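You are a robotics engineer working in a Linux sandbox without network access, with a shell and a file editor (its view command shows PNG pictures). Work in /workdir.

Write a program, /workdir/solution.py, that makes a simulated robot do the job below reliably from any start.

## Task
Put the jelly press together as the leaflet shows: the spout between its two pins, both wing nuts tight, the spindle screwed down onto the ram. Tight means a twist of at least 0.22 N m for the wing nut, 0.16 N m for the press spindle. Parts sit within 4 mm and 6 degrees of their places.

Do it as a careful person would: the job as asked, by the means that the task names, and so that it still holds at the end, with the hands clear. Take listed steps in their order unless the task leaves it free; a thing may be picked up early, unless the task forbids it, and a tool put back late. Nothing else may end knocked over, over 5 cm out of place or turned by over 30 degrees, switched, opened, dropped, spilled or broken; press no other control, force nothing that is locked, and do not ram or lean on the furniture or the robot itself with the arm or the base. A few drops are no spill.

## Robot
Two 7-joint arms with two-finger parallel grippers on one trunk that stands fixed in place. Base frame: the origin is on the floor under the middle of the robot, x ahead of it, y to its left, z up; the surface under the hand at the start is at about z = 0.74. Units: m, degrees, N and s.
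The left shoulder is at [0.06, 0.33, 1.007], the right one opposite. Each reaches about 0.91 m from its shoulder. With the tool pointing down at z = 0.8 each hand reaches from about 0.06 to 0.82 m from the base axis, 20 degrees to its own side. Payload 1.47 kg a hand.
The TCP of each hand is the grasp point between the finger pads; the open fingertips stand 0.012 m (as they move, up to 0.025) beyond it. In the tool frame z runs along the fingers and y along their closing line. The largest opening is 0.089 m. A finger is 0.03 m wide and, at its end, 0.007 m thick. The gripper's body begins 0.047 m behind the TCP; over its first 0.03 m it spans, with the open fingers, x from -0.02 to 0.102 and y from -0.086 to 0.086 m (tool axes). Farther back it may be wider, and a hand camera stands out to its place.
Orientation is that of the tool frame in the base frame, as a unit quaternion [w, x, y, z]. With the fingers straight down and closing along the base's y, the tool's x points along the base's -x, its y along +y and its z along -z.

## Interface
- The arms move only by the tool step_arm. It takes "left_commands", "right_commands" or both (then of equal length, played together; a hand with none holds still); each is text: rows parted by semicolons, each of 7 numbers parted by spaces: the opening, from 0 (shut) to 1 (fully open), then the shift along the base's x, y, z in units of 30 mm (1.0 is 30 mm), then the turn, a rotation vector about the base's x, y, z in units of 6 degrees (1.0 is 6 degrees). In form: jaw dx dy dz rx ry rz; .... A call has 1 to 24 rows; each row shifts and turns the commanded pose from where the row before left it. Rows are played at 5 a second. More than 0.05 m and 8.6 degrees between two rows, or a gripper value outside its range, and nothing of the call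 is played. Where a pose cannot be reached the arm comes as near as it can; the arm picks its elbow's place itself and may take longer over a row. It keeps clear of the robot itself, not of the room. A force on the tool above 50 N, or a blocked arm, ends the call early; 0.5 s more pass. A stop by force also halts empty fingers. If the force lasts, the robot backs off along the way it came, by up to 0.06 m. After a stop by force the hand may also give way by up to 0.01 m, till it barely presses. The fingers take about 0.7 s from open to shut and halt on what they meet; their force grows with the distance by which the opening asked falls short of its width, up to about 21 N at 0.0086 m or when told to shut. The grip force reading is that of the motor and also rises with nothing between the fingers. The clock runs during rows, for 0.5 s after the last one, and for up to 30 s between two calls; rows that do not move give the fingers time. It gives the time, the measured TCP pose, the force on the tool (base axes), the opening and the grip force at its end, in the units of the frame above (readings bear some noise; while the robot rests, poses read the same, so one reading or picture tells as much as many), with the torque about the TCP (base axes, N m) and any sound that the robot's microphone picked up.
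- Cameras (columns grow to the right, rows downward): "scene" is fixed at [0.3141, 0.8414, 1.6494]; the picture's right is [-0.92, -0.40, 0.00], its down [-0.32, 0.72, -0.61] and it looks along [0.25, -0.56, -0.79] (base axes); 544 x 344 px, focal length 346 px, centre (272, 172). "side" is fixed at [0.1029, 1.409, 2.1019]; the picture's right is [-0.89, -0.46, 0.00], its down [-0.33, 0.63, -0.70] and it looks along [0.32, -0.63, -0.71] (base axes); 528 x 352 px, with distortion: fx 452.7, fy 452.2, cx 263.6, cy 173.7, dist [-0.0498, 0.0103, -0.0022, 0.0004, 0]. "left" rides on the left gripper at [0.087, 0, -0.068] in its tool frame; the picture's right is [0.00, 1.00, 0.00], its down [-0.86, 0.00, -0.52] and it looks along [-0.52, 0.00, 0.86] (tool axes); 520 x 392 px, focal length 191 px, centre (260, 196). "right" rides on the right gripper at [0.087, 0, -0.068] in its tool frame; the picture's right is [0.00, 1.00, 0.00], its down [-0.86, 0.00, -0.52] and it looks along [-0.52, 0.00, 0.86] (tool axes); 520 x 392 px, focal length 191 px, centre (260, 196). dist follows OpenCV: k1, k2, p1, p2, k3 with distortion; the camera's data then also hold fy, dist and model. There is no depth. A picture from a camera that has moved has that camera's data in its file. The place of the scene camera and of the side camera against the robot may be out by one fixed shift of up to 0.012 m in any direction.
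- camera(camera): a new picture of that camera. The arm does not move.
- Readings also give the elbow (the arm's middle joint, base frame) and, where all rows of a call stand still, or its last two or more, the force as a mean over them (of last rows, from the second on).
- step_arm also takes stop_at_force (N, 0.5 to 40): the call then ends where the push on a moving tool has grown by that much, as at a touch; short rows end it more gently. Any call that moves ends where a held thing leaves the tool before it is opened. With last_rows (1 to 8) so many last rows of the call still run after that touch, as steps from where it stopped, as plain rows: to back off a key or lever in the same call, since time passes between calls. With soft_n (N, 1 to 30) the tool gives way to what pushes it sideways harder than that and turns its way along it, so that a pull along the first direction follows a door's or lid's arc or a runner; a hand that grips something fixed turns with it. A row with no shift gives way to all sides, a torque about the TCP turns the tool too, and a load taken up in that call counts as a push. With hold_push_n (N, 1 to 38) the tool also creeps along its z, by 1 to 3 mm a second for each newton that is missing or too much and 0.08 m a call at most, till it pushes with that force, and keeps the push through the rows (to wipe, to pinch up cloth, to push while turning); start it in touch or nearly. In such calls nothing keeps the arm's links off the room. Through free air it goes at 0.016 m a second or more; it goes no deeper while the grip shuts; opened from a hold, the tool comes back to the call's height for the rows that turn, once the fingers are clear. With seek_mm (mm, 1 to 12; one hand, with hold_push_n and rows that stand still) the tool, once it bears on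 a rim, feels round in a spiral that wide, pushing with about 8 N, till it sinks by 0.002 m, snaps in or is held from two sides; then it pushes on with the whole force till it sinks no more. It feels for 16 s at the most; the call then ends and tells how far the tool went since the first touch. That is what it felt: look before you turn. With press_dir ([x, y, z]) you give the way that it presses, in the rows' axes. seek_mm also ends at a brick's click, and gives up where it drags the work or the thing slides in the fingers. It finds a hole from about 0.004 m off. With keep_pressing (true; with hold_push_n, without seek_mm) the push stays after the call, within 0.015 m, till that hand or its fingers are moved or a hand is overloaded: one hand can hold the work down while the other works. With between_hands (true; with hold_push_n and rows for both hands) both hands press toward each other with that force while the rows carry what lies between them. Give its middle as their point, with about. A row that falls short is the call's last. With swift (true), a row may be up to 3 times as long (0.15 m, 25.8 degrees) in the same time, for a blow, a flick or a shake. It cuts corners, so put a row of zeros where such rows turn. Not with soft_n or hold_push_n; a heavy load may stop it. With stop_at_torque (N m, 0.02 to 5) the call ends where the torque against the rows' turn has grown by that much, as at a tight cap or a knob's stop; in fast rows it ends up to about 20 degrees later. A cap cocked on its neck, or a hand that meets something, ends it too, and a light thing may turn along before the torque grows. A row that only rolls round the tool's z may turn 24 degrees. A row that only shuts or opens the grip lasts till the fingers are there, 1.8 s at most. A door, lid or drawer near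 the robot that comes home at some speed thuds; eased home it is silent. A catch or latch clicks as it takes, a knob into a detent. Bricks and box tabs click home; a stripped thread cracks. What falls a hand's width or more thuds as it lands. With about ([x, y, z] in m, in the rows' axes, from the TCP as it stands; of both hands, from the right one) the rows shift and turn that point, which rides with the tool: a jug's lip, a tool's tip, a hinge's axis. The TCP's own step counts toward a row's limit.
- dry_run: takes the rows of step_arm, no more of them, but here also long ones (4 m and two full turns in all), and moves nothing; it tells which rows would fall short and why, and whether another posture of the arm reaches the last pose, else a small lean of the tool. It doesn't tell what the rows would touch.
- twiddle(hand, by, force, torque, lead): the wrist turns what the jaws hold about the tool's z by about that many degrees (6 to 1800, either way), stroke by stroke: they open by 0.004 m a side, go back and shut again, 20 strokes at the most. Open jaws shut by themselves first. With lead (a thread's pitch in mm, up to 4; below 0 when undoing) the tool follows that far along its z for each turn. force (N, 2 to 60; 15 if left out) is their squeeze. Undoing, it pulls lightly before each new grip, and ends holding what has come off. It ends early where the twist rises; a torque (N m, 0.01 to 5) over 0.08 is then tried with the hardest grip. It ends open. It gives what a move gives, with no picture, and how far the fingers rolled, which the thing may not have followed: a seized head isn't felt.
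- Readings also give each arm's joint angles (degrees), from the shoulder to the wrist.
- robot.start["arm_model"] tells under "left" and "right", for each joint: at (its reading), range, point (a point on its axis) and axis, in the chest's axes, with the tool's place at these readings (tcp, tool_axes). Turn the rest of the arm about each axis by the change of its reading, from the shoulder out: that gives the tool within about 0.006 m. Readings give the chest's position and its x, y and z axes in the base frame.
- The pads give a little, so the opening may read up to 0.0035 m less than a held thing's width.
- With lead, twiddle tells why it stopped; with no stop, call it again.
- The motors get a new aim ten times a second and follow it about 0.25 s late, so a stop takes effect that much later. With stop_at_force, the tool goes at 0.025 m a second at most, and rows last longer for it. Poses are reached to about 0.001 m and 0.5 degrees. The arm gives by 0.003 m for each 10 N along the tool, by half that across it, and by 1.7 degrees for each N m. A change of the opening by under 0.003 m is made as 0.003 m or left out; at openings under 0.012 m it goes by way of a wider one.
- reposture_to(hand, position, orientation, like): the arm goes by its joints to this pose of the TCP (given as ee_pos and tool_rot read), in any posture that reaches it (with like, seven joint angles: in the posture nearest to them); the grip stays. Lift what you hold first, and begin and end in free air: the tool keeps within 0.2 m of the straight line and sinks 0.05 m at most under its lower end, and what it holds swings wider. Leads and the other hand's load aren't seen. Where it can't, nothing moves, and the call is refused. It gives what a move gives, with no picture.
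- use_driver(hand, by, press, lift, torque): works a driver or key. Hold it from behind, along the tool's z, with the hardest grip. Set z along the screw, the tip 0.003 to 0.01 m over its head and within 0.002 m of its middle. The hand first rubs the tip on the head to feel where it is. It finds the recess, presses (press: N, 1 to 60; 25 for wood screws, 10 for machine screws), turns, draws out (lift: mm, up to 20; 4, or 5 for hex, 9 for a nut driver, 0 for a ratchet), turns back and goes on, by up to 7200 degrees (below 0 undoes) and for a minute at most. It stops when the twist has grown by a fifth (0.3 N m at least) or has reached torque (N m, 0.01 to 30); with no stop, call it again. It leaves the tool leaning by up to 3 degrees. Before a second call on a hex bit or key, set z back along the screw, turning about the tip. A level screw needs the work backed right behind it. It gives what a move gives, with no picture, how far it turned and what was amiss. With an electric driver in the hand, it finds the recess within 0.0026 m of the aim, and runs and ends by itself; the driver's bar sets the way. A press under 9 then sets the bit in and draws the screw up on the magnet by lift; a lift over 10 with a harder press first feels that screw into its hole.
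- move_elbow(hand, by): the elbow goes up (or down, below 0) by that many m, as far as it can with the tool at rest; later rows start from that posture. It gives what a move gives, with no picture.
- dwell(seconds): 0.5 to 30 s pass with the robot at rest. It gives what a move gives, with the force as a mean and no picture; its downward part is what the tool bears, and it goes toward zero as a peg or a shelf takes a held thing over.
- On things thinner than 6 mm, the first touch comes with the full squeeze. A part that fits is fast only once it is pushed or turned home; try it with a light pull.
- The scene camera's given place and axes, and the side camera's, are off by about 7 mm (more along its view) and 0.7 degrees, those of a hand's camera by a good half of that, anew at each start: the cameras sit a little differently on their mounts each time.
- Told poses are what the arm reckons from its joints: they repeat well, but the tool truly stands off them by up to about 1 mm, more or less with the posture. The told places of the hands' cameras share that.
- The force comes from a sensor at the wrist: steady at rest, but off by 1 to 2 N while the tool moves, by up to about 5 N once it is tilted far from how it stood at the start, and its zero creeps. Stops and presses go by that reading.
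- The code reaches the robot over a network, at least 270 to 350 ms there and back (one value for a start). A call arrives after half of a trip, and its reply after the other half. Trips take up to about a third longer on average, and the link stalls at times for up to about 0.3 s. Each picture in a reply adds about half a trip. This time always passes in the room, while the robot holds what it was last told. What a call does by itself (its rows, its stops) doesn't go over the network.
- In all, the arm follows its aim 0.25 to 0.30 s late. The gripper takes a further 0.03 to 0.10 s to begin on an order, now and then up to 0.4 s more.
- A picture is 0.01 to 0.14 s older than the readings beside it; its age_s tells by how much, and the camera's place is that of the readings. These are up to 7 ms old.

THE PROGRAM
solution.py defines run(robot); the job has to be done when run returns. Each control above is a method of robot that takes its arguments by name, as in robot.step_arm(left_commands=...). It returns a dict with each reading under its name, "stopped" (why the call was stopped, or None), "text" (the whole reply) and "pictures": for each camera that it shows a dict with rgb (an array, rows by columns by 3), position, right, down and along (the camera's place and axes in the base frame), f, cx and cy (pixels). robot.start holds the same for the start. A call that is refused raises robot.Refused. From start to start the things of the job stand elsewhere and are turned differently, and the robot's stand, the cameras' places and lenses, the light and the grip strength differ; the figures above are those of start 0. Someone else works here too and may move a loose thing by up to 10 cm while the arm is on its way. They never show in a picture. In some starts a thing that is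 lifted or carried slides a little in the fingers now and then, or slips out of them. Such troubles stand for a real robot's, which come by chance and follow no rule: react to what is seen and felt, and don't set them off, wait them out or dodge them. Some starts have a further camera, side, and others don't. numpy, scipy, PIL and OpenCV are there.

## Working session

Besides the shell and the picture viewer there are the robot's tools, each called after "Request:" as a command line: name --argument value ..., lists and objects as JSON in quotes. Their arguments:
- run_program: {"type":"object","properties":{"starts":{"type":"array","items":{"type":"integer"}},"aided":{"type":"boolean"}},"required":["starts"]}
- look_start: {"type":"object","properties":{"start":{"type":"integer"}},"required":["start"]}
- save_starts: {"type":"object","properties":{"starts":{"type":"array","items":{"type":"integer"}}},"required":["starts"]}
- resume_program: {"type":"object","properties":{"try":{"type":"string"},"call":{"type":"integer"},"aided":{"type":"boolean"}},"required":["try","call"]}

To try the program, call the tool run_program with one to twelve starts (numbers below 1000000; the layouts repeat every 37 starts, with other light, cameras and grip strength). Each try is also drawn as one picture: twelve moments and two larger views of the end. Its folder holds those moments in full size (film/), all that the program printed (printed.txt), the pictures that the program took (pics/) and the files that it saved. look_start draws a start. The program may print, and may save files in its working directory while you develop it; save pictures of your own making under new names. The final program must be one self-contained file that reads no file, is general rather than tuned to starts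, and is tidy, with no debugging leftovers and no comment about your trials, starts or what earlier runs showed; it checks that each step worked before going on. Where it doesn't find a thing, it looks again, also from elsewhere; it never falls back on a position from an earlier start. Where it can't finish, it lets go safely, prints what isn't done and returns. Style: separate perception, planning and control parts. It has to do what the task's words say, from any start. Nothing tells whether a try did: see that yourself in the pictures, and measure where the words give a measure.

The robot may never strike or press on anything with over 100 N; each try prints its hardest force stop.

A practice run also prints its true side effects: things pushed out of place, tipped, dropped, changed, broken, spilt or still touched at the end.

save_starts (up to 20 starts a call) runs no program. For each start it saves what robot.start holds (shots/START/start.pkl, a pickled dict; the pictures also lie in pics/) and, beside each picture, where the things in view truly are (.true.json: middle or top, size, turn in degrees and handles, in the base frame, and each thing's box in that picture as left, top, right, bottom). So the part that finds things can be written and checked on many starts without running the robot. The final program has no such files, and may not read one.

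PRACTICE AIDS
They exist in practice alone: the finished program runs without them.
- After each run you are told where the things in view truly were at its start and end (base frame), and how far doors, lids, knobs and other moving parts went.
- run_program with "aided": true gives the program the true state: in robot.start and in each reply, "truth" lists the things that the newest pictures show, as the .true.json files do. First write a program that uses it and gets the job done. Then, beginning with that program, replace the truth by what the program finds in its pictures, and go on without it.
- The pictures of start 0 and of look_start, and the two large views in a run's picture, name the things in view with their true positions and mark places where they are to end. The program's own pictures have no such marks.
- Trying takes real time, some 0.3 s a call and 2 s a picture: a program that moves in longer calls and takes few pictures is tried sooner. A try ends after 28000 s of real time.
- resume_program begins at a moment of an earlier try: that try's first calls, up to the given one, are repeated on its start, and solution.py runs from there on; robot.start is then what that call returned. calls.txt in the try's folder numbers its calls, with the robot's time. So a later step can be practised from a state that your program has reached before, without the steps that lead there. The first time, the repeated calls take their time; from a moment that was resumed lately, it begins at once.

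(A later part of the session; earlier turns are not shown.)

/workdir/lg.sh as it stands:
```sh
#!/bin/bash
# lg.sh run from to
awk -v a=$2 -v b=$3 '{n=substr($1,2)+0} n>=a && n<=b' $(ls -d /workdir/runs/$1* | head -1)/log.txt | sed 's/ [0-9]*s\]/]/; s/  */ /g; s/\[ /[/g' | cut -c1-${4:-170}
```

```bash
cd /workdir && ./lg.sh 064_start411 832 885 210; grep -n "LOST" runs/064_start422/log.txt
```

```text
[832] . r 7x[-10.7 39.3 -0.4 0.5 0.4 -43.3] p [565.1 27.6 995.6] F [-0.3, -0.4, -0.5] T [0.06, -0.07, 0.0] w3.9 g22 
[833] inhand nut 0.220 0.370 [-0. 0.2 14.8] [-0. -0. 0.] MOVED
[833] confirm washer 0.300 [-0.15 0.285 0. ] 0.680 [-0.138 2.179 0.028] [0. 0. -0.619]
[833] off [-0.012 -2.521 16.318] [0.187 -0.331 0.783]
[834] . r 3x[-0.3 2.7 6.7 -0.3 0.3 -0.8] p [564.4 30.1 1002.8] F [-0.1, -0.2, -0.5] T [0.03, -0.03, 0.0] w3.9 g22 
[835] . r 3x[0.4 0.2 -0.5 -0.2 -0.1 0.3] {'stop_at_force': 4} p [565.3 30.5 1002.1] F [-0.4, -0.4, -0.4] T [0.06, -0.08, 0.0] w3.9 g22 
[836] inhand nut 0.260 0.300 [0. 0. 0.] [-0. 0. 0.] 
[836] confirm washer 0.710 [0.046 0.069 -0. ] 0.800 [-0.199 0.024 -0.422] [0. 0. -0.717]
[836] off [0.561 0.198 23.192] [0.165 0.113 0.453]
[837] . r 3x[-0.6 -0.2 0. -0.1 -0.1 -0.5] p [564.4 30.4 1002.2] F [-0.3, -0.4, -0.5] T [0.07, -0.07, 0.0] w3.9 g22 
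[838] . r 6x[0.3 -0.1 -16.3 0.3 -0. -0.3] {'stop_at_force': 4} p [564.8 30.2 985.4] F [-0.6, -0.7, -0.2] T [0.11, -0.11, 0.0] w3.9 g22 
[839] inhand nut 0.230 0.340 [0.1 0.2 14.7] [-0. -0. 0.] MOVED
[839] confirm washer 0.760 [-0.121 0.265 0. ] 0.760 [-0.179 0.324 -0.045] [0. 0. -0.068]
[839] off [0.207 -0.057 -8.338] [0.155 0.095 -0.058]
[840] . r 3x[-0.4 0.2 15.3 -0.1 -0.1 0.1] {'stop_at_force': 4} p [564.6 30.5 1000.6] F [-0.2, -0.3, -0.6] T [0.05, -0.04, 0.0] w3.9 g22 
[841] . r 16x[0. 0. -14. 0. 0. 0.] {'stop_at_force': 3} p [564.7 30.5 987.3] F [-0.1, 0.0, -0.5] T [-0.01, -0.03, 0.0] w3.9 g22 
[841] LEFT -6.439
[842] . r 14x[0. 0. 0. 0. 0. -45.] {'hold_push_n': 4, 'press_dir': [-0.0, -0.0, -1.0], 'about': [-0.00023054533532418375, 3.3028393699292835e-05, -0.06719674026855504]} p [564.4 29.3 965.4] F [-1.0, -2.6, 3.1] 
[843] . r 8x[0. 0. 6. 0. 0. 0.] {'stop_at_force': 7} p [564.1 30.8 969.4] F [0.1, -0.3, -0.2] T [0.03, 0.0, 0.01] w3.9 g22 
[844] . r 10x[0.3 -0.4 55.3 0.2 0.3 45. ] p [565.2 30.2 1025.1] F [-0.1, -0.7, 0.0] T [0.1, -0.03, -0.01] w3.9 g22 
[845] inhand nut 0.120 0.210 [0.1 0.1 11.5] [-0. 0. -0.] MOVED
[845] confirm washer 0.810 [-0.019 -0.205 0. ] 0.810 [-0.053 -0.26 -0.054] [0. 0. 1.417]
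[845] off [0.174 -0.229 19.694] [-0.01 0.144 -0.008]
[846] . r 3x[-0.4 0.1 3.3 0. -0.1 0. ] p [564.9 30.3 1027.8] F [-0.4, -0.2, -0.6] T [0.03, -0.08, -0.01] w3.9 g22 
[847] . r 3x[-0.1 0. 0.6 0.1 -0.1 0.1] {'stop_at_force': 4} p [564.8 30.4 1028.6] F [-0.3, -0.3, -0.6] T [0.04, -0.07, 0.0] w3.9 g22 
[848] inhand nut 0.210 0.240 [0. 0. 0.] [0. 0. 0.] 
[848] confirm washer 0.790 [0.244 0.101 -0. ] 0.780 [0.282 0.112 -0.213] [0. 0. -1.527]
[848] off [0.026 -0.324 23.159] [-0.026 0.138 -0.016]
[849] . r 3x[-0.3 0.2 0. 0.1 -0.1 0. ] p [563.7 29.8 1028.4] F [-0.6, -0.4, -0.4] T [0.06, -0.11, -0.01] w3.9 g22 
[850] . r 6x[0.8 0.8 -15.9 -0.1 0.3 0.1] {'stop_at_force': 4} p [564.7 31.5 1012.7] F [-0.2, -0.3, -0.4] T [0.04, -0.05, 0.0] w3.9 g22 
[851] inhand nut 0.190 0.300 [0. 0.1 8.6] [0. 0. -0.] MOVED
[851] confirm washer 0.760 [-0.091 -0.135 0. ] 0.770 [-0.191 -0.19 -0.07 ] [0. 0. -0.592]
[851] off [0.213 0.731 -0.744] [0.004 0.13 0.491]
[852] . r 3x[-0.2 -0.8 7.8 0. -0.1 -0.5] {'stop_at_force': 4} p [564.9 30.4 1020.4] F [-0.2, -0.7, -0.4] T [0.09, -0.06, -0.01] w3.9 g22 
[853] . r 16x[0. 0. -14. 0. 0. 0.] {'stop_at_force': 3} p [565.2 30.5 1006.5] F [-0.5, -0.5, -0.2] T [0.07, -0.11, 0.0] w3.9 g22 
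[853] LEFT -6.945
[854] . r 14x[0. 0. 0. 0. 0. -45.] {'hold_push_n': 4, 'press_dir': [-0.0, -0.0, -1.0], 'about': [-0.0003354627504065233, -0.0002593768811522783, -0.08735623594611752]} p [565.2 30.5 976.9] F [-0.1, -0.4, -0.6] 
[855] . r 8x[0. 0. 6. 0. 0. 0.] {'stop_at_force': 7} p [564.9 30.3 983. ] F [0.2, -0.5, -0.5] T [0.08, 0.01, -0.02] w3.9 g22 
[856] . r 11x[-0.4 0.4 61.5 0.1 0.2 45.2] p [563.9 30.7 1044.4] F [-0.1, -0.9, -0.2] T [0.13, -0.03, 0.0] w3.9 g22 
[857] inhand nut 0.130 0.170 [-0. -0. -0.] [0. -0. -0.] 
[857] confirm washer 0.790 [0.46 -0.255 -0.001] 0.800 [0.586 -0.332 -0.131] [0. 0. -0.002]
[857] off [-0.542 0.697 30.775] [0.01 0.067 -0.25 ]
[858] . r 3x[0.6 -0.6 0. 0. -0.1 0.3] p [565.2 30. 1044.5] F [0.2, -0.5, -0.2] T [0.06, 0.01, 0.0] w3.9 g23 
[859] . r 4x[-0.7 0.1 -7.9 0.1 -0. -0.1] {'stop_at_force': 4} p [564.3 31. 1037.4] F [-0.3, -0.6, -0.3] T [0.09, -0.05, -0.01] w3.9 g22 
[860] inhand nut 0.150 0.170 [0. -0. 0.] [0. 0. -0.] 
[860] confirm washer 0.770 [-0.131 0.278 -0. ] 0.770 [-0.289 0.41 -0.12 ] [0. 0. 0.696]
[860] off [-0.577 0.541 23.645] [0.018 0.058 0.226]
[861] . r 3x[0.6 -0.4 0. -0. -0.1 -0.2] p [565. 29.8 1036.9] F [-0.3, -0.2, 0.0] T [0.03, -0.06, -0.01] w3.9 g22 
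[862] . r 6x[-0.1 0.8 -16.1 0.1 -0. 0.4] {'stop_at_force': 4} p [564.4 29.7 1020.8] F [-0.2, -0.4, -0.4] T [0.07, -0.05, -0.01] w3.9 g22 
[863] inhand nut 0.200 0.250 [-0.1 0.1 8. ] [0. -0. -0.] MOVED
[863] confirm washer 0.710 [-0.259 -0. 0. ] 0.740 [-0.5 -0.02 -0.197] [0. 0. 1.922]
[863] off [0.364 0.369 -1.054] [0.532 -0.365 0.205]
[864] . r 3x[0.1 0.6 8.1 -0.6 0.2 -0.2] {'stop_at_force': 4} p [564.7 30.2 1028.4] F [-0.3, -0.1, -0.6] T [0.01, -0.06, -0.01] w3.9 g22 
[865] . r 16x[0. 0. -14. 0. 0. 0.] {'stop_at_force': 3} p [564.7 30.8 1014.8] F [-0.1, -0.5, -0.3] T [0.07, -0.03, 0.0] w3.9 g23 
[865] LEFT -7.057
[866] . r 14x[0. 0. 0. 0. 0. -45.] {'hold_push_n': 4, 'press_dir': [-0.0, -0.0, -1.0], 'about': [-0.0004114531106915731, -0.00035267156018014764, -0.09532254968158793]} p [565.1 30.2 985.2] F [-0.3, 0.0, -0.2] 
[867] . r 8x[0. 0. 6. 0. 0. 0.] {'stop_at_force': 7} p [565.1 30.6 992. ] F [0.2, -0.3, -0.8] T [0.05, 0.01, -0.01] w3.9 g22 
[868] . r 7x[0. 0. 23. 0. 0. 0.] {'stop_at_force': 15} p [564.5 30.5 1014.8] F [-0.4, -0.4, -0.8] T [0.06, -0.08, -0.02] w3.9 g22 
[869] inhand nut 0.260 0.340 [0. 0. 4.] [0. 0. -0.] MOVED
[869] LOST the nut does not go in
[869] CHECKPOINT ['nut']
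[870] . r 22x[25.5 -94.7 45. -0.4 -0.2 139.3] p [589.5 -64.4 1059.7] F [-0.2, 0.2, -0.5] T [-0.03, -0.05, -0.01] w3.9 g22 
[871] . r 6x[7.3 -24.7 0.1 -0.3 0.3 37. ] p [596.6 -88.5 1059.6] F [-0.2, -0.5, -0.4] T [0.06, -0.05, -0.02] w3.9 g22 
[872] inhand nut 0.040 0.050 [0. 0. 0.] [-0. 0. -0.] 
[872] off [0.68 -0.177 220.49 ] [0.09 0.002 0.072]
[873] . r 3x[0.3 -0.7 0. 0.1 -0.1 -0.1] p [596.8 -89.7 1059.9] F [-0.1, -0.3, -0.3] T [0.04, -0.03, 0.0] w3.9 g22 
[874] . r 24x[0.1 0.5 -175.8 0.1 -0. 0.1] {'stop_at_force': 4} p [597.3 -89.9 884. ] F [0.1, -0.5, -0.3] T [0.08, 0.0, -0.01] w3.9 g22 
[875] inhand nut 0.020 0.030 [-0. -0. -0.] [0. -0. 0.] 
[875] off [-0.814 0.368 45.085] [0.085 0. 0.035]
[876] . r 3x[-0.5 0.7 0. 0.1 -0.1 -0. ] p [597. -89.2 884.2] F [0.0, -0.7, -0.6] T [0.11, -0.03, -0.01] w3.9 g22 
[877] . r 6x[-0.2 -0. -16.2 0.1 -0. 0.1] {'stop_at_force': 4} p [596.2 -88.9 867.6] F [0.2, -0.5, -0.4] T [0.07, 0.02, -0.01] w3.9 g22 
[878] inhand nut 0.030 0.040 [-0. -0. -0.] [0. -0. 0.] 
[878] off [0.003 -0.525 28.598] [-0.281 0.27 0.052]
[879] . r 3x[0.4 -0.3 0.4 -0.1 0.4 -0.1] {'stop_at_force': 4} p [596.6 -89.7 867.5] F [0.0, -0.3, -0.2] T [0.05, -0.02, -0.01] w3.9 g22 
[880] . r 24x[0. 0. -32.5 0. 0. 0. ] {'stop_at_force': 4} p [596.6 -90.2 835.4] F [-0.1, -0.6, 0.0] T [0.09, -0.03, 0.0] w3.9 g22 
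[880] LEFT -3.605
[881] . r 3x[0. 0. 0. 0. 0. 0.] p [596.2 -89.1 835.5] F [-0.5, -0.2, 0.0] T [0.03, -0.08, -0.01] w12.9 g0 
[882] . r 4x[0. 0. 10. 0. 0. 0.] p [596.7 -89.1 845.2] F [-0.1, -0.6, -0.2] T [0.08, -0.02, -0.02] w12.9 g0 
[883] . r 17x[8.2 17.5 7. -0.2 -0.5 -78.2] p [604.2 -71.6 851.8] F [0.2, -0.4, -0.1] T [0.06, 0.0, -0.01] w88.9 g0 
[885] . r 14x[12.4 -18.1 -14.2 -0.3 -0.3 -65.1] p [616.6 -89.9 837.9] F [-0.2, -0.5, -0.3] T [0.07, -0.04, -0.02] w88.9 g0 
1038:[798 133s] LOST the nut does not go in
```

```bash
cd /workdir && cat src/e_world.py; ./lg.sh 064_start411 812 833 200
```

```text
# =============================================================================================
# Perception: what is believed about the room
# =============================================================================================

LARGE = ("stand", "yoke", "ring", "rack", "board", "hoop", "pan")
SMALL = ("washer", "nut")
HOMES = {"washer": (0.026, 0, 0.016), "nut": (-0.09, 0, 0.01)}      # in the frame of the board


class World:
    """The table and the things on it."""

    def __init__(self):
        self.things, self.outline = [], None

    def every(self, kind):
        return [thing for thing in self.things if thing.kind == kind]

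    def loose(self, kind):
        return [thing for thing in self.every(kind) if not thing.fitted]

    def fitted(self, kind):
        return [thing for thing in self.every(kind) if thing.fitted]

    def besides(self, *things):
        return [thing for thing in self.things if thing not in things]

    def missing(self, kind):
        return KINDS[kind].count - len(self.every(kind))

    def known(self, kind):
        """The things that are surely no part of a kind."""
        return [thing for thing in self.things if thing.kind != "clutter"
                or (kind in SMALL and thing.shape.high[2] > TABLE + 0.05)]

    def homes(self, kind):
        """Where the board keeps the parts of a kind."""
        return [carry(board.pose, HOMES[kind]) for board in self.every("board") if kind in HOMES]

    def chart(self, views, lenses):
        """Find the table and the things in a first survey, and calibrate the lenses on them."""
        self.outline = table_outline(views)
        region = grown(self.outline, 0.02)
        for lens in lenses:
            aim_lens([view for view in views if view.lens is lens])
        self.find(LARGE, views, region, leniency=0.7)
        fit(self.things, [FLAT] * len(self.things), views, (), (4, 3, 3, 2, 2, 1.4), lenses)
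        self.things = [thing for thing in self.things
                       if polish(thing, views, self.things) > KINDS[thing.kind].least]
        for kinds in (LARGE, ("stave", "ram", "spindle")):
            self.find(kinds, views, region)
            fit(self.things, [freedom(thing) for thing in self.things], views, (),
                (2, 2, 1.4, 1.4, 1, 1), lenses)
        self.things += find_clutter(views, self.things, self.outline)
        for board in self.every("board"):
            self.find(("washer",), views, grown(board.cloud[:, :2], 0.01))

    def find(self, kinds, views, region, hints=(), leniency=1.0):
        """Search a region for the missing things of some kinds, for as long as more are found."""
        for kind in kinds:
            while self.missing(kind):
                poses = [hint.pose for hint in hints if hint.kind == kind]
                found = search(kind, views, self.known(kind), region, self.missing(kind), poses,
                               kind not in LARGE or bool(poses))
                note("found", kind, [(round(v, 2), t.middle.round(3), round(tilt_of(t.pose) / DEG)) for t, v in found[:self.missing(kind) + 1]])
                found = [thing for thing, value in found if value > leniency * KINDS[kind].least]
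                if not found:
                    break
                self.things += found[:self.missing(kind)]

    def take_stock(self, views, region, kinds, doubted=()):
        """From new pictures, forget what has left a region and look there for what is missing."""
        kinds = [kind for kind in KINDS if kind in kinds or kind not in SMALL]
        gone = [thing for thing in doubted if not thing.fitted]
        self.things = self.besides(*gone)
        if len(gone) < len(doubted):
            self.refit_press(views)
        for thing in list(self.things):
            if not thing.fitted and depth_inside(region, thing.middle) > 0 and (
                    thing.shape.radius < 0.1 if thing.kind == "clutter"
                    else thing.kind in kinds and not self.still_there(thing, views)):
                note("gone", thing.kind, thing.middle)
                self.things.remove(thing)
                gone.append(thing)
        self.find(kinds, views, region, gone)
        self.things += find_clutter(views, self.things, self.outline, region)

    def still_there(self, thing, views):
        """Refit a loose thing to new pictures; deny it only if they show its place without it."""
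        views, others = best_views(views, thing.middle, 6), self.besides(thing)
        trial = thing.moved(thing.pose)
        value = polish(trial, views, others)
        note("   recheck", thing.kind, round(merit(thing, views, others), 2), round(value, 2), (trial.middle - thing.middle) / MM)
        if value < 0.8 * KINDS[thing.kind].least:
            return not self.in_sight(thing, views)
        if value > merit(thing, views, others) + 0.03:
            thing.pose = trial.pose
        return True

    def refit_press(self, views):
        """Refit the stand, with all that is fitted on it, to new pictures."""
        (stand,) = self.every("stand")
        views, others = best_views(views, stand.middle, 6), self.besides(stand)
        starts = [stand.moved(shift(*step) @ stand.pose) for step in [0 * Z, *circle(0.012, 6)]]
        trial, value = best_fit(starts, views, others, FLAT)
        note("   press", round(merit(stand, views, others), 2), round(value, 2), (trial.middle - stand.middle) / MM)
        if value > merit(stand, views, others) + 0.04:
            self.move_press(trial.pose @ inverse(stand.pose))

    def face_stand(self, stand, views):
        """Turn the stand the way round that its pins show; tell whether they show it clearly."""
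        self.refit_press(views)
        ways = [stand.moved(stand.pose @ turn(Z * angle)) for angle in (0, np.pi)]
        marks = [pin_marks(way, views, self.besides(stand)) for way in ways]
        note("PINS", np.array(marks))
        stand.pose = ways[np.argmax(marks)].pose
        return np.ptp(marks) > 0.15

    def at_basket(self, thing):
        """Whether a thing is over the fitted ring."""
        return any(norm((thing.middle - ring.middle)[:2]) < 0.09 for ring in self.fitted("ring"))

    def refit_hoop(self, hoop, views):
        """Refit the hoop, which may have slid or caught anyhow; tell whether it is there."""
        others = self.besides(hoop)
        here, value = best_fit([hoop.moved(hoop.pose)], views, others, LOOSE / 10)
        there = hoop.moved(caught_hoop(views, others, grown(hoop.middle[:2], 0.16)))
        more = merit(there, views, others)
        note("   hoop", value, more, here.middle, there.middle, tilt_of(here.pose) / DEG, tilt_of(there.pose) / DEG)
        if max(value, more) < 0.8 * KINDS["hoop"].least:
            return False
        hoop.pose = there.pose if more > value + 0.03 else here.pose
        return True

    def move_press(self, motion):
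        for thing in self.things:
            if thing.fitted or thing.kind == "stand":
                thing.pose = motion @ thing.pose

    def in_sight(self, thing, views):
        """Whether the pictures would show enough of a thing to tell that it is there."""
        return exposure(thing, views, self.things) > 0.55

    def refit(self, thing, view, spread, starts):
        """The best fit to one picture that is found from some poses, and its merit."""
        others, fits = self.besides(thing), []
        widest = np.clip(3 * MM * view.focal / norm(view.eye - thing.middle), 2.5, 6)
        for start in starts:
            trial, value = thing.moved(start), -1
            for _ in range(4):
                rival = trial.moved(trial.pose)
                fit([rival], [spread], [view], others, [*np.geomspace(widest, 1, 6), 1])
                gain = merit(rival, [view], others) - value
                if gain < 0.02:
                    break
                trial, value = rival, value + gain
            fits.append((trial.pose, value))
        return max(fits, key=lambda pair: pair[1])

    def confirm(self, thing, view, spread=FLAT + UPWARD, leniency=0.6):
        """Refit a thing to a new picture, if that bears it out; far only on clear evidence."""
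        others = self.besides(thing)
        steady = thing.moved(thing.pose)
        fit([steady], [spread * 0.025], [view], others, (1.4, 1.4, 1, 1))
        pose, value = steady.pose, merit(steady, [view], others)
        far, more = self.refit(thing, view, spread, [thing.pose])
        note("confirm", thing.kind, round(value, 2), (steady.middle - thing.middle) / MM, round(more, 2), (thing.moved(far).middle - thing.middle) / MM, turn_vector(far @ inverse(thing.pose)) / DEG)
        if more > value + 0.04:
            pose, value = far, more
        if value < leniency * KINDS[thing.kind].least:
            return not self.in_sight(thing, [view])
        thing.pose = pose
        return True

    def studs(self):
        (stand,) = self.every("stand")
        return carry(stand.pose, [X * POST, -X * POST]) * (1, 1, 0) + (TABLE + STUD_TOP) * Z

    def sight_studs(self, views, reach):
        """Refit the press by the tops of its studs, as far as close pictures show them."""
        pairs = []
        for top in self.studs():
            spots = [find_disc(view, top, 3 * MM, reach) for view in views
                     if norm(view.eye - top) < 0.2
                     and view.shows(top + circle(3.5 * MM), self.things).all()]
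            if spots:
                note("stud", *[((spot - top) / MM)[:2].round(1) for spot in spots])
                pairs.append((top, np.median(spots, 0)))
        if pairs:
            believed, seen = (place(*tops.mean(0), azimuth(tops[0] - tops[-1]))
                              for tops in np.swapaxes(pairs, 0, 1))
            self.move_press(seen @ inverse(believed))

    def check_in_hand(self, thing, view):
        """Refit a held thing; far only if the picture clearly shows that it has slid."""
        others, play = self.besides(thing), play_in_hand(thing, view.tool)

        def support(trial):
            return edge_support(trial, [view], others)[0]

        sags = np.arange(-3 if thing.kind == "spindle" else -1, 5.1, 0.5)
        trials = [thing.moved(twisted(thing.pose, play[:, :2] @ (-drop, sag), thing.middle))
                  for drop in np.arange(-2, 15, 1.5)
                  for sag in (sags if norm(play[3:, 1]) > 0.5 * DEG else [0])]
        steady, trials = thing.moved(thing.pose), sorted(trials, key=support)[-3:]
        fit([steady], [play * 0.3], [view], others, (2, 1.4, 1, 1))
        for trial in trials:
            fit([trial], [play], [view], others, (4, 2.8, 2, 1.4, 1, 1))
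        slid = max(trials, key=support)
        best = slid if support(slid) > support(steady) + 0.04 else steady
        note("inhand", thing.kind, round(support(steady), 2), round(support(slid), 2), ((best.middle - thing.middle) @ view.tool[:3, :3] / MM).round(1), (turn_vector(best.pose @ inverse(thing.pose)) @ view.tool[:3, :3] / DEG).round(1), "MOVED" * int(apart(best.pose, thing.pose)[0] > 1.5 * MM))
        thing.pose = best.pose
[812] . r 8x[0.4 0.4 -132.2 0.1 0.1 0.2] p [604.2 -70. 871.3] F [-0.3, -0.4, -0.2] T [0.07, -0.07, -0.01] w88.9 g0 
[814] . r 12x[0. 0. 188.4 0. 0. 0. ] p [604.9 -70.4 1058.9] F [-0.2, -0.3, -0.3] T [0.05, -0.05, 0.0] w88.9 g0 
[815] . r reposture_to {'position': [0.6049, -0.0704, 1.0589], 'orientation': [0.001, 0.842, 0.54, 0.0], 'like': [25.53745984501235, 27.744681922028178, 0.0, 64.46493524137578, -0.1141651885503863, 87
[815] relaxed right [25. 28. 1. 65. -0. 88. -40.]
[816] . r 22x[11.5 -18. -218.2 0. -0.1 -65.3] p [616.8 -88. 841.1] F [-0.9, -0.3, -0.2] T [0.04, -0.16, -0.01] w88.9 g0 
[818] . r 17x[-20.3 -20.3 -0.4 0.1 -0.2 -90.3] p [595.5 -108.8 840.7] F [-0.3, -0.4, -0.1] T [0.06, -0.07, 0.0] w88.9 g0 
[819] found nut [((0.68), ([0.597, -0.088, 0.751]), 0)]
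[819] TAKE right nut [0.597 -0.088 0.751] tilt 0 lean 0 width 0.003 opening 0.025
[820] . r 22x[0.8 12.5 46.2 -0.1 0.2 142. ] p [596.4 -95.2 887.5] F [-0.3, -0.3, -0.4] T [0.04, -0.06, -0.01] w25.7 g0 
[821] . r 13x[0.4 6.9 -0.6 -0.1 0.1 89.5] p [596.5 -87.9 886.2] F [-0.3, -0.5, -0.4] T [0.08, -0.07, 0.0] w25.7 g0 
[822] confirm nut 0.500 [0.077 -0.389 0. ] 0.580 [-0.201 -1.312 0. ] [0. 0. 1.926]
[823] . r 3x[0.2 -1.6 0. -0.2 0. 2. ] p [596.9 -89.4 886.2] F [-0.5, -0.6, -0.3] T [0.08, -0.11, 0.01] w25.7 g0 
[824] . r 6x[-0.2 -0.1 -87.3 0.3 0.1 0.3] {'stop_at_force': 10} p [596.4 -90.1 798.7] F [-0.2, -0.4, -0.2] T [0.05, -0.06, 0.0] w25.7 g0 
[825] confirm nut 0.570 [0.013 -0.061 0. ] 0.580 [0.064 -0.074 0. ] [0. 0. -0.645]
[826] . r 3x[0.5 0.4 -3.6 -0.2 0.1 -0.4] p [596.7 -89.8 795.4] F [0.1, -0.2, -0.1] T [0.03, 0.0, 0.0] w25.7 g0 
[827] . r 6x[0.2 0.1 -17.9 -0.2 0.1 0.2] {'stop_at_force': 4} p [597. -89.3 777.5] F [0.0, -0.6, -0.3] T [0.1, -0.02, 0.0] w25.7 g0 
[828] . r 3x[0. 0. 0. 0. 0. 0.] p [597. -89.3 777.6] F [0.2, -0.3, -0.2] T [0.08, 0.02, 0.0] w3.9 g22 
[829] . r 9x[0. 0. 30. 0. 0. 0.] {'stop_at_force': 8} p [597.1 -89.5 806.9] F [-0.1, -0.1, -0.3] T [0.01, -0.04, 0.0] w3.9 g23 
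[830] inhand nut 0.300 0.300 [0. -0. 0.] [0. -0. -0.] 
[831] . r 22x[-21.6 78.3 188.5 0.2 -0.2 -86.6] p [575.3 -11.4 995.8] F [-0.1, -0.4, -0.8] T [0.06, -0.04, -0.01] w3.9 g22 
[832] . r 7x[-10.7 39.3 -0.4 0.5 0.4 -43.3] p [565.1 27.6 995.6] F [-0.3, -0.4, -0.5] T [0.06, -0.07, 0.0] w3.9 g22 
[833] inhand nut 0.220 0.370 [-0. 0.2 14.8] [-0. -0. 0.] MOVED
[833] confirm washer 0.300 [-0.15 0.285 0. ] 0.680 [-0.138 2.179 0.028] [0. 0. -0.619]
[833] off [-0.012 -2.521 16.318] [0.187 -0.331 0.783]
```

```bash
cd /workdir && ./lg.sh 064_start422 735 800 200 | grep -v "^\[[0-9]*\] \. . [0-9]*x" | head -70
```

```text
[744] found nut [((0.68), ([0.61 , -0.076, 0.751]), 0)]
[744] CHECKPOINT ['nut']
[749] . r reposture_to {'position': [0.3008, -0.5491, 1.0796], 'orientation': [0.0, 0.907, 0.422, -0.001], 'like': [-42.28449540305699, -29.59021481092978, 0.0, 125.92960670669093, -0.1137403332889094
[749] relaxed right [-40. -30. -2. 126. -1. 84. -91.]
[749] TAKE left nut [0.61 -0.076 0.751] tilt 0 lean 0 width 0.003 opening 0.025
[751] confirm nut 0.530 [-0.132 0.455 0. ] 0.560 [-0.914 1.643 0. ] [0. 0. -0.019]
[754] confirm nut 0.620 [-0.008 0.159 0. ] 0.630 [0.116 0.269 0. ] [0. 0. 0.536]
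[759] inhand nut 0.510 0.500 [0. -0. 0.] [0. -0. -0.] 
[762] inhand nut 0.430 0.530 [-0.1 -0.1 11.5] [0. 0. -0.] MOVED
[762] confirm washer 0.560 [-0.45 -0.274 0.001] 0.630 [-1.015 -0.539 -0.038] [0. 0. -2.444]
[762] off [-2.427 0.94 18.623] [0.285 -0.008 2.548]
[765] inhand nut 0.460 0.490 [-0. -0. -0.] [0. -0. -0.] 
[765] confirm washer 0.580 [-0.178 0.072 -0. ] 0.690 [-0.759 -0.064 -0.274] [0. 0. -0.675]
[765] off [-0.346 0.686 23.611] [-0.187 0.001 0.813]
[768] inhand nut 0.390 0.440 [-0.1 -0. 10. ] [0. -0. -0.] MOVED
[768] confirm washer 0.550 [0.076 0.22 -0. ] 0.590 [0.576 0.297 -0.201] [0. 0. 4.55]
[768] off [-0.109 -0.462 -2.734] [0.086 0.078 -4.454]
[770] LEFT -7.035
[774] inhand nut 0.340 0.410 [-0. 0. 2.4] [0. -0. -0.] MOVED
[774] confirm washer 0.680 [-0.238 -0.262 0. ] 0.730 [-0.691 -0.641 -0.314] [0. 0. -0.393]
[774] off [-0.737 0.724 29.148] [-0.225 0.204 -0.07 ]
[777] inhand nut 0.420 0.420 [0. 0. 0.] [-0. -0. 0.] 
[777] confirm washer 0.700 [-0.059 0.154 -0. ] 0.730 [-0.062 0.106 -0.273] [0. 0. -0.64]
[777] off [-0.482 0.03 23.304] [0.143 -0.104 -0.072]
[780] inhand nut 0.450 0.480 [-0. 0. -0.] [-0. -0. 0.] 
[780] confirm washer 0.590 [0.213 -0.091 -0. ] 0.630 [0.689 -0.247 -0.048] [0. 0. -0.542]
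[780] off [-0.452 -0.342 6.615] [0.109 -0.096 0.403]
[782] LEFT -6.785
[786] inhand nut 0.370 0.370 [0. 0. 0.1] [-0. 0. 0.] 
[786] confirm washer 0.700 [-0.06 -0.085 -0. ] 0.720 [-0.102 -0.299 -0.342] [0. 0. -0.052]
[786] off [0.546 -0.218 30.086] [0.122 0.219 -0.133]
[789] inhand nut 0.380 0.370 [-0. 0. 0.] [0. -0. -0.] 
[789] confirm washer 0.670 [-0.174 0.1 -0. ] 0.680 [-0.282 0.09 -0.212] [0. 0. -0.591]
[789] off [-0.819 0.326 22.897] [0.148 0.21 0.337]
[792] inhand nut 0.450 0.460 [0. 0. 0.] [-0. 0. 0.] 
[792] confirm washer 0.600 [0.028 0.179 -0. ] 0.610 [0.579 0.262 -0.07 ] [0. 0. -1.526]
[792] off [0.452 0.408 6.294] [0.112 0.253 0.336]
[794] LEFT -6.807
[798] inhand nut 0.390 0.480 [0. 0. -1.7] [-0. 0. -0.] MOVED
[798] LOST the nut does not go in
[798] CHECKPOINT ['nut']
[800] inhand nut 0.130 0.210 [-0. -0. 2.2] [0. -0. -0.] MOVED
[800] off [15.812 8.049 216.032] [0.061 -0.093 0.098]
```

```bash
cd /workdir && cat src/a_geometry.py src/b_parts.py
```

```text
"""Assemble the jelly press in the order of its leaflet.

The file has five parts: geometry (poses and part models), perception (finding the parts in
pictures), planning (reach, clearance, choice of grips), control (arm motions and touches) and
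the job itself. Lengths are in metres and angles in radians unless a name says otherwise.
"""
import contextlib
import copy
import heapq
import itertools
from collections import Counter, namedtuple
from functools import cached_property, lru_cache

import cv2
import numpy as np
from scipy import ndimage, sparse
from scipy.linalg import block_diag
from scipy.spatial import ConvexHull, cKDTree

# =============================================================================================
# Geometry
# =============================================================================================

MM = 0.001
DEG = np.pi / 180
TABLE = 0.74
X, Y, Z = np.eye(3)
HANDS = ("left", "right")


def norm(v):
    return np.linalg.norm(v, axis=-1)


def unit(v):
    v = np.asarray(v, float)
    return v / np.maximum(norm(v), 1e-12)[..., None]


def wrap(angle, period=2 * np.pi):
    return (angle + period / 2) % period - period / 2


def heading(angle):
    return np.array([np.cos(angle), np.sin(angle), 0.0])


def azimuth(v):
    return np.arctan2(v[1], v[0])


def turn(vector):
    """The pose that turns by a rotation vector."""
    pose = np.eye(4)
    pose[:3, :3] = cv2.Rodrigues(np.asarray(vector, float))[0]
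    return pose


def turn_vector(pose):
    r = pose[:3, :3]
    axis = np.array([r[2, 1] - r[1, 2], r[0, 2] - r[2, 0], r[1, 0] - r[0, 1]]) / 2
    sine, cosine = norm(axis), (np.trace(r) - 1) / 2
    if sine < 1e-3 and cosine < 0:
        return cv2.Rodrigues(np.ascontiguousarray(r))[0].ravel()
    return axis * (np.arctan2(sine, cosine) / sine if sine > 1e-9 else 1.0)


def shift(x=0.0, y=0.0, z=0.0):
    pose = np.eye(4)
    pose[:3, 3] = x, y, z
    return pose


def place(x, y, z, yaw=0.0):
    return shift(x, y, z) @ turn(Z * yaw)


def inverse(pose):
    out = np.eye(4)
    out[:3, :3] = pose[:3, :3].T
    out[:3, 3] = -pose[:3, :3].T @ pose[:3, 3]
    return out


def carry(pose, points):
    return np.asarray(points) @ pose[:3, :3].T + pose[:3, 3]


def origin(pose):
    return pose[:3, 3]


def yaw_of(pose):
    return azimuth(pose[:3, 0])


def tilt_of(pose):
    return np.arccos(np.clip(pose[2, 2], -1, 1))


def turned_about(point, vector):
    """The motion that turns by a rotation vector about a point."""
    return shift(*point) @ turn(vector) @ shift(*-np.asarray(point))


def apart(first, second):
    """The distance and the angle between two poses."""
    return norm(origin(first) - origin(second)), norm(turn_vector(inverse(first) @ second))


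def raised(pose, height):
    return shift(z=height) @ pose


def polygon(apothem, sides, first_side=0.0):
    angles = first_side + (np.arange(sides) - 0.5) * 2 * np.pi / sides
    return apothem / np.cos(np.pi / sides) * np.c_[np.cos(angles), np.sin(angles)]


def circle(radius, count=16):
    return radius * np.array([heading(2 * np.pi * k / count) for k in range(count)])


def prism(outline, low, high):
    """Corners of an upright prism; this and the next three helpers take millimetres."""
    return MM * np.array([(x, y, z) for z in (low, high) for x, y in outline], float)


def box(xs, ys, zs):
    return MM * np.array(list(itertools.product(xs, ys, zs)), float)


def lathe(*profile, sides=24, at=(0, 0)):
    """Corners of a round body given as (radius, height) pairs."""
    rim = polygon(2 / (1 + 1 / np.cos(np.pi / sides)), sides)
    return MM * np.array([(*(r * p + at), z) for r, z in profile for p in rim])


def wall(inner, outer, low, high):
    """The convex pieces of a wall between two closed outlines."""
    return [prism([inner[i - 1], inner[i], outer[i], outer[i - 1]], low, high)
            for i in range(len(inner))]


def repeated(solids, count):
    return [carry(turn(Z * 2 * np.pi * i / count), s) for i in range(count) for s in solids]


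Edges = namedtuple("Edges", "points along first second sharp")
Faces = namedtuple("Faces", "points normals")


class Shape:
    """A rigid body made of convex solids, with points sampled on its edges and faces."""

    def __init__(self, solids, spacing=4 * MM):
        self.solids, self.spacing = solids, spacing
        self.corners = np.vstack(solids)
        self.low, self.high = self.corners.min(0), self.corners.max(0)
        self.middle = (self.low + self.high) / 2
        self.radius = norm(self.corners - self.middle).max()
        self.hulls = [ConvexHull(s) for s in solids]
        planes = [np.unique(h.equations.round(6), axis=0) for h in self.hulls]
        self.planes = np.vstack(planes)
        self.first_plane = np.cumsum([0] + [len(p) for p in planes[:-1]])

    @cached_property
    def edges(self):
        rows = []
        for hull in self.hulls:
            for i, neighbours in enumerate(hull.neighbors):
                for j in neighbours[neighbours > i]:
                    first, second = hull.equations[[i, j], :3]
                    if first @ second > 0.9995:
                        continue
                    a, b = hull.points[np.intersect1d(hull.simplices[i], hull.simplices[j])]
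                    count = max(1, round(norm(b - a) / self.spacing))
                    rows += [(a + (b - a) * (k + 0.5) / count, unit(b - a), first, second)
                             for k in range(count)]
        points, along, first, second = np.array(rows).transpose(1, 0, 2)
        around = [np.cos(a) * unit(first + second) + np.sin(a) * unit(first - second)
                  for a in np.linspace(0.1, 6.4, 12, endpoint=False)]
        buried = sum(self.distance(points + 0.3 * MM * way) < 0 for way in around)
        own = sum((np.sum(way * first, 1) < 0) & (np.sum(way * second, 1) < 0) for way in around)
        real = (buried <= own) | (buried < 5) | ((buried > 7) & (buried < 11))
        sharp = np.sum(first * second, 1) < 0.78
        return Edges(*(column[real] for column in (points, along, first, second, sharp)))

    @cached_property
    def faces(self):
        corners = np.vstack([h.points[h.simplices] for h in self.hulls])
        normals = np.vstack([h.equations[:, :3] for h in self.hulls])
        area = norm(np.cross(corners[:, 1] - corners[:, 0], corners[:, 2] - corners[:, 0])) / 2
        count = int(area.sum() / (1.25 * self.spacing) ** 2) + 1
        face = np.searchsorted(np.cumsum(area), (np.arange(count) + 0.5) * area.sum() / count)
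        chance = np.random.default_rng(0)
        points = np.einsum("ni,nij->nj", chance.dirichlet(np.ones(3), count), corners[face])
        outer = chance.permutation(
            np.flatnonzero(self.distance(points + 0.3 * MM * normals[face]) > 0))
        return Faces(points[outer], normals[face][outer])

    @cached_property
    def cloud(self):
        return np.vstack([self.faces.points, self.edges.points, self.corners])

    def distance(self, points):
        """A lower bound of each point's distance from the body; negative inside it."""
        heights = points @ self.planes[:, :3].T + self.planes[:, 3]
        return np.maximum.reduceat(heights, self.first_plane, axis=1).min(1)

    def gap(self, points, enough):
        """The least distance of any of the points, or enough if all are farther."""
        near = points[np.all((points > self.low - enough) & (points < self.high + enough), 1)]
        return min(enough, self.distance(near).min()) if len(near) else enough

    def entry(self, starts, ends, grow=-0.3 * MM):
        """The share of each way, from start to end, after which it enters the body; else 1."""
        planes = self.planes.astype(np.float32)
        start = (starts @ planes[:, :3].T + planes[:, 3] - grow).astype(np.float32)
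        rate = (ends - starts).astype(np.float32) @ planes[:, :3].T
        crossing = -start / np.where(np.abs(rate) < 1e-9, 1e-9, rate)
        enter = np.maximum.reduceat(np.where(rate <= -1e-9, crossing, 0), self.first_plane, axis=1)
        leave = np.minimum.reduceat(np.where(rate > -1e-9, crossing, 1), self.first_plane, axis=1)
        return np.where(np.maximum(enter, 0) < np.minimum(leave, 1), enter, 1).min(1).clip(0)

    def outline(self, eye):
        """Indices of the edge points that show as lines from the eye."""
        edges = self.edges
        sight = eye - edges.points
        first, second = (np.sum(n * sight, 1) > 0 for n in (edges.first, edges.second))
        index = np.flatnonzero((first != second) | (first & edges.sharp))
        return index[self.entry(eye, edges.points[index]) == 1]


# Part models. Each has its origin in the middle of its foot, and z up as it is assembled.

POST = 112 * MM           # from the stand's middle to each post, along its x
PLATE = 32 * MM           # height of the stand's plate
POST_TOP = 160 * MM       # height of the shoulders that bear the yoke
STUD_TOP = 190 * MM
SOCKET = 56 * MM          # from the ring's middle to each socket's middle
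NINTH = 40 * DEG
PINS = [(side * x, y) for x, y in ((24.2, -95.4), (62.5, 74)) for side in (1, -1)]    # in mm


def bored(inner, outer, low, high, at=(0, 0), sides=12):
    return wall(polygon(inner, sides) + at, polygon(outer, sides) + at, low, high)


def stand_solids():
    ear = [(x, y * side) for x, y in ((90, 24), (122, 24), (132, 20), (136, 10))
           for side in (1, -1)]
    half = [prism(ear, 20, 32), lathe((7.5, 32), (7.5, 160), at=(112, 0), sides=16),
            lathe((4, 160), (4, 185), (3, 190), at=(112, 0), sides=12)]
    pins = [lathe((3, 32), (3, 38.5), (1.2, 43), at=at, sides=10) for at in PINS]
    return [lathe((104, 20), (104, 32), sides=40)] + pins + repeated(half, 2)


def pan_solids():
    def arc(radius):
        gap = np.arcsin(15.7 / radius)
        return radius * np.array([heading(a)[:2] for a in np.linspace(gap, 2 * np.pi - gap, 35)])

    spout = [np.vstack([box((86.6, 92), ys, (4, 19.6)), box((122,), ys, (4, 8))])
             for ys in ((15.7, 18.8), (-15.7, -18.8))]
    floor = [prism(arc(92.1), 0, 4), box((80, 122), (-18.8, 18.8), (0, 4))]
    boss = np.vstack([prism(polygon(43.3, 9), 4, 9), prism(polygon(40.3, 9), 12, 12)])
    return wall(arc(88), arc(92.1), 4, 19.4)[1:] + spout + floor + [boss]


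def ring_solids():
    slope = np.tan(NINTH / 2)

    def band(inner, outer, height):
        return prism([(r, r * slope * side) for r in (inner, outer) for side in (1, -1)], 0, height)

    webs = [prism([(r, side * y) for r in (49.8, 62.2) for y in (15.75, r * slope)], 4, 18)
            for side in (1, -1)]
    return repeated([band(44, 49.8, 18), band(49.8, 62.2, 4), band(62.2, 68, 18)] + webs, 9)


def stave_solids():
    return [box((-15.3, 15.3), (-5.9, 5.9), (0, 77.3)),
            np.vstack([box((-13.5, 13.5), (-3, 3), (77.3, 93)),
                       box((-11.8, 11.8), (-1.3, 1.3), (95.4,))])]


def yoke_solids():
    def edge(*xs):
        return [(x, np.interp(x, (20, 128), (17.4, 10.7))) for x in xs]

    def across(*xs):
        return prism([(x, y * side) for x, y in edge(*xs) for side in (1, -1)], 0, 16)

    half = [across(8, 20, 106), across(118, 127.5), box((-8, 8), (8, 17.4), (0, 16))]
    half += [prism([(x, y * side) for x, w in edge(106, 118) for y in (6, w)], 0, 16)
             for side in (1, -1)]
    return repeated(half + bored(4.9, 8.6, 0, 16, (112, 0)), 2) + bored(6, 13.3, 0, 22, sides=16)


def nut_solids():
    rings = ((3.7, 0), (3.7, 12.2), (9, 0), (7.2, 12.2))
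    hub = [MM * np.array([(*polygon(r, 12)[j], z) for r, z in rings for j in (i - 1, i)])
           for i in range(12)]
    wing = [(r, y, z) for r, z in ((6.4, 2.2), (20.6, 9.2), (22.5, 20.8), (14.2, 22.2), (6, 11))
            for y in (-1.7, 1.7)]
    return hub + repeated([MM * np.array(wing)], 2)


def spindle_solids():
    lobe = [(0, 0), (18.3, -10.6), (25.9, -3.1), (25.9, 3.1), (18.3, 10.6)]
    return [lathe((5.8, 0), (5.8, 60), sides=12)] + repeated([prism(lobe, 60, 74.6)], 6)


def rack_solids():
    xs = (-70, -57, -43, -7, 7, 43, 57, 70)
    ys = (-75, -62.6, -29.4, -16.6, 16.6, 29.4, 62.6, 75)
    bars = [box(xs[i:i + 2], (-75, 75), (0, 22)) for i in (0, 2, 4, 6)]
    webs = [box(xs[i:i + 2], ys[j:j + 2], (0, 22)) for i in (1, 3, 5) for j in (0, 2, 4, 6)]
    return bars + webs + [box((-69, 69), (-74, 74), (0, 8))]


def board_solids():
    block = [box((70, 88.5), (-25, 25), (8, 35)), box((101.5, 120), (-25, 25), (8, 35)),
             box((88.5, 101.5), (6.5, 25), (8, 35)), box((88.5, 101.5), (-25, -6.5), (8, 35)),
             box((88.5, 101.5), (-6.5, 6.5), (8, 11))]
    return block + [box((-125, 125), (-35.8, 35.8), (0, 8)), box((-4.7, 59.7), (-3.7, 3.7), (8, 16))]


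SHAPES = {
    "stand": Shape(stand_solids()),
    "pan": Shape(pan_solids()),
    "ring": Shape(ring_solids(), 3 * MM),
    "stave": Shape(stave_solids(), 2.5 * MM),
    "hoop": Shape(wall(polygon(60, 9), polygon(64.3, 9), 0, 15.8), 3 * MM),
    "ram": Shape([lathe((47.5, 0), (47.5, 15.2), sides=32), lathe((15.6, 15.2), (15.6, 95.8))]),
    "yoke": Shape(yoke_solids(), 3 * MM),
    "washer": Shape(bored(4, 10.9, 0, 3.6, sides=16), 1.5 * MM),
    "nut": Shape(nut_solids(), 1.5 * MM),
    "spindle": Shape(spindle_solids(), 2.5 * MM),
    "rack": Shape(rack_solids()),
    "board": Shape(board_solids()),
}

# The gripper, in the tool frame.

WIDEST = 0.089
DOWN = np.diag([-1.0, 1.0, -1.0, 1.0])


def finger_length(opening):
    """How far the fingertips stand beyond the TCP."""
    return np.sqrt(0.055 ** 2 - (opening / 2 - 0.009) ** 2) - 0.0299


@lru_cache(maxsize=None)
def gripper_shape(millimetres):
    def link(half_width, corners):
        return np.roll(prism(corners, -half_width, half_width), 1, axis=1)

    pad, tip = millimetres / 2, finger_length(millimetres * MM) / MM
    sine, cosine = (pad - 9) / 55, (tip + 29.9) / 55
    knuckle = np.array([(0, 8), (44, 26.5), (50, 25), (57, 9), (55, -6), (0, -8)])
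    root = np.array([(4, -38), (13, -38), (19, -43), (33, -60), (30, -68), (4, -66)])
    finger = [box((-15, 15), (pad, pad + 7), (tip - 8, tip)),
              box((-15, 15), (pad, pad + 12.5), (tip - 46, tip - 7)), link(14, root + (pad, tip)),
              link(14, [(pad + 3, tip - 46), (12, -76), (40, -85), (pad + 30, tip - 68)]),
              link(10, knuckle @ [(sine, cosine), (cosine, -sine)] + (35, -92))]
    body = [np.vstack([box((-22, 27), (-52, 52), (-46,)), box((-26, 32), (-54, 54), (-66,))]),
            np.vstack([box((-26, 32), (-54, 54), (-66,)), box((-38, 38), (-54, 54), (-150,))]),
            lathe((41, -250), (41, -150), sides=12), box((-59, -30), (-17, 17), (-124, -79)),
            box((72, 110), (-16, 16), (-101, -63)),
            np.vstack([box((30, 40), (-9, 9), (-135, -105)), box((80,), (-9, 9), (-100, -75))])]
    return Shape(finger + [s * (1, -1, 1) for s in finger] + body)


def gripper(opening):
    return gripper_shape(round(opening / MM))


def open_fingertips():
    """The ends of the open fingers, as closely as they show in a picture."""
    pad, tip = WIDEST / 2 / MM + 0.3, finger_length(WIDEST) / MM
    finger = np.vstack([box((-14.7, 14.7), (pad, pad + thickness), (tip - back,))
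                        for back, thickness in ((1.3, 7), (40, 9.2))])
    return Shape([finger, finger * (1, -1, 1)], 2 * MM)


def tool_pose(point, yaw, lean=np.zeros(3)):
    """A tool that points down with its camera facing yaw, then leans by a rotation vector."""
    return shift(*point) @ turn(lean) @ turn(Z * yaw) @ DOWN


def yaw_and_lean(tool):
    axis = np.cross(-Z, tool[:3, 2])
    lean = unit(axis) * np.arctan2(norm(axis), -tool[2, 2])
    return azimuth(-(turn(-lean) @ tool)[:3, 0]), lean


def lean_of(tools):
    return np.arccos(np.clip(-tools[..., 2, 2], -1, 1))
```

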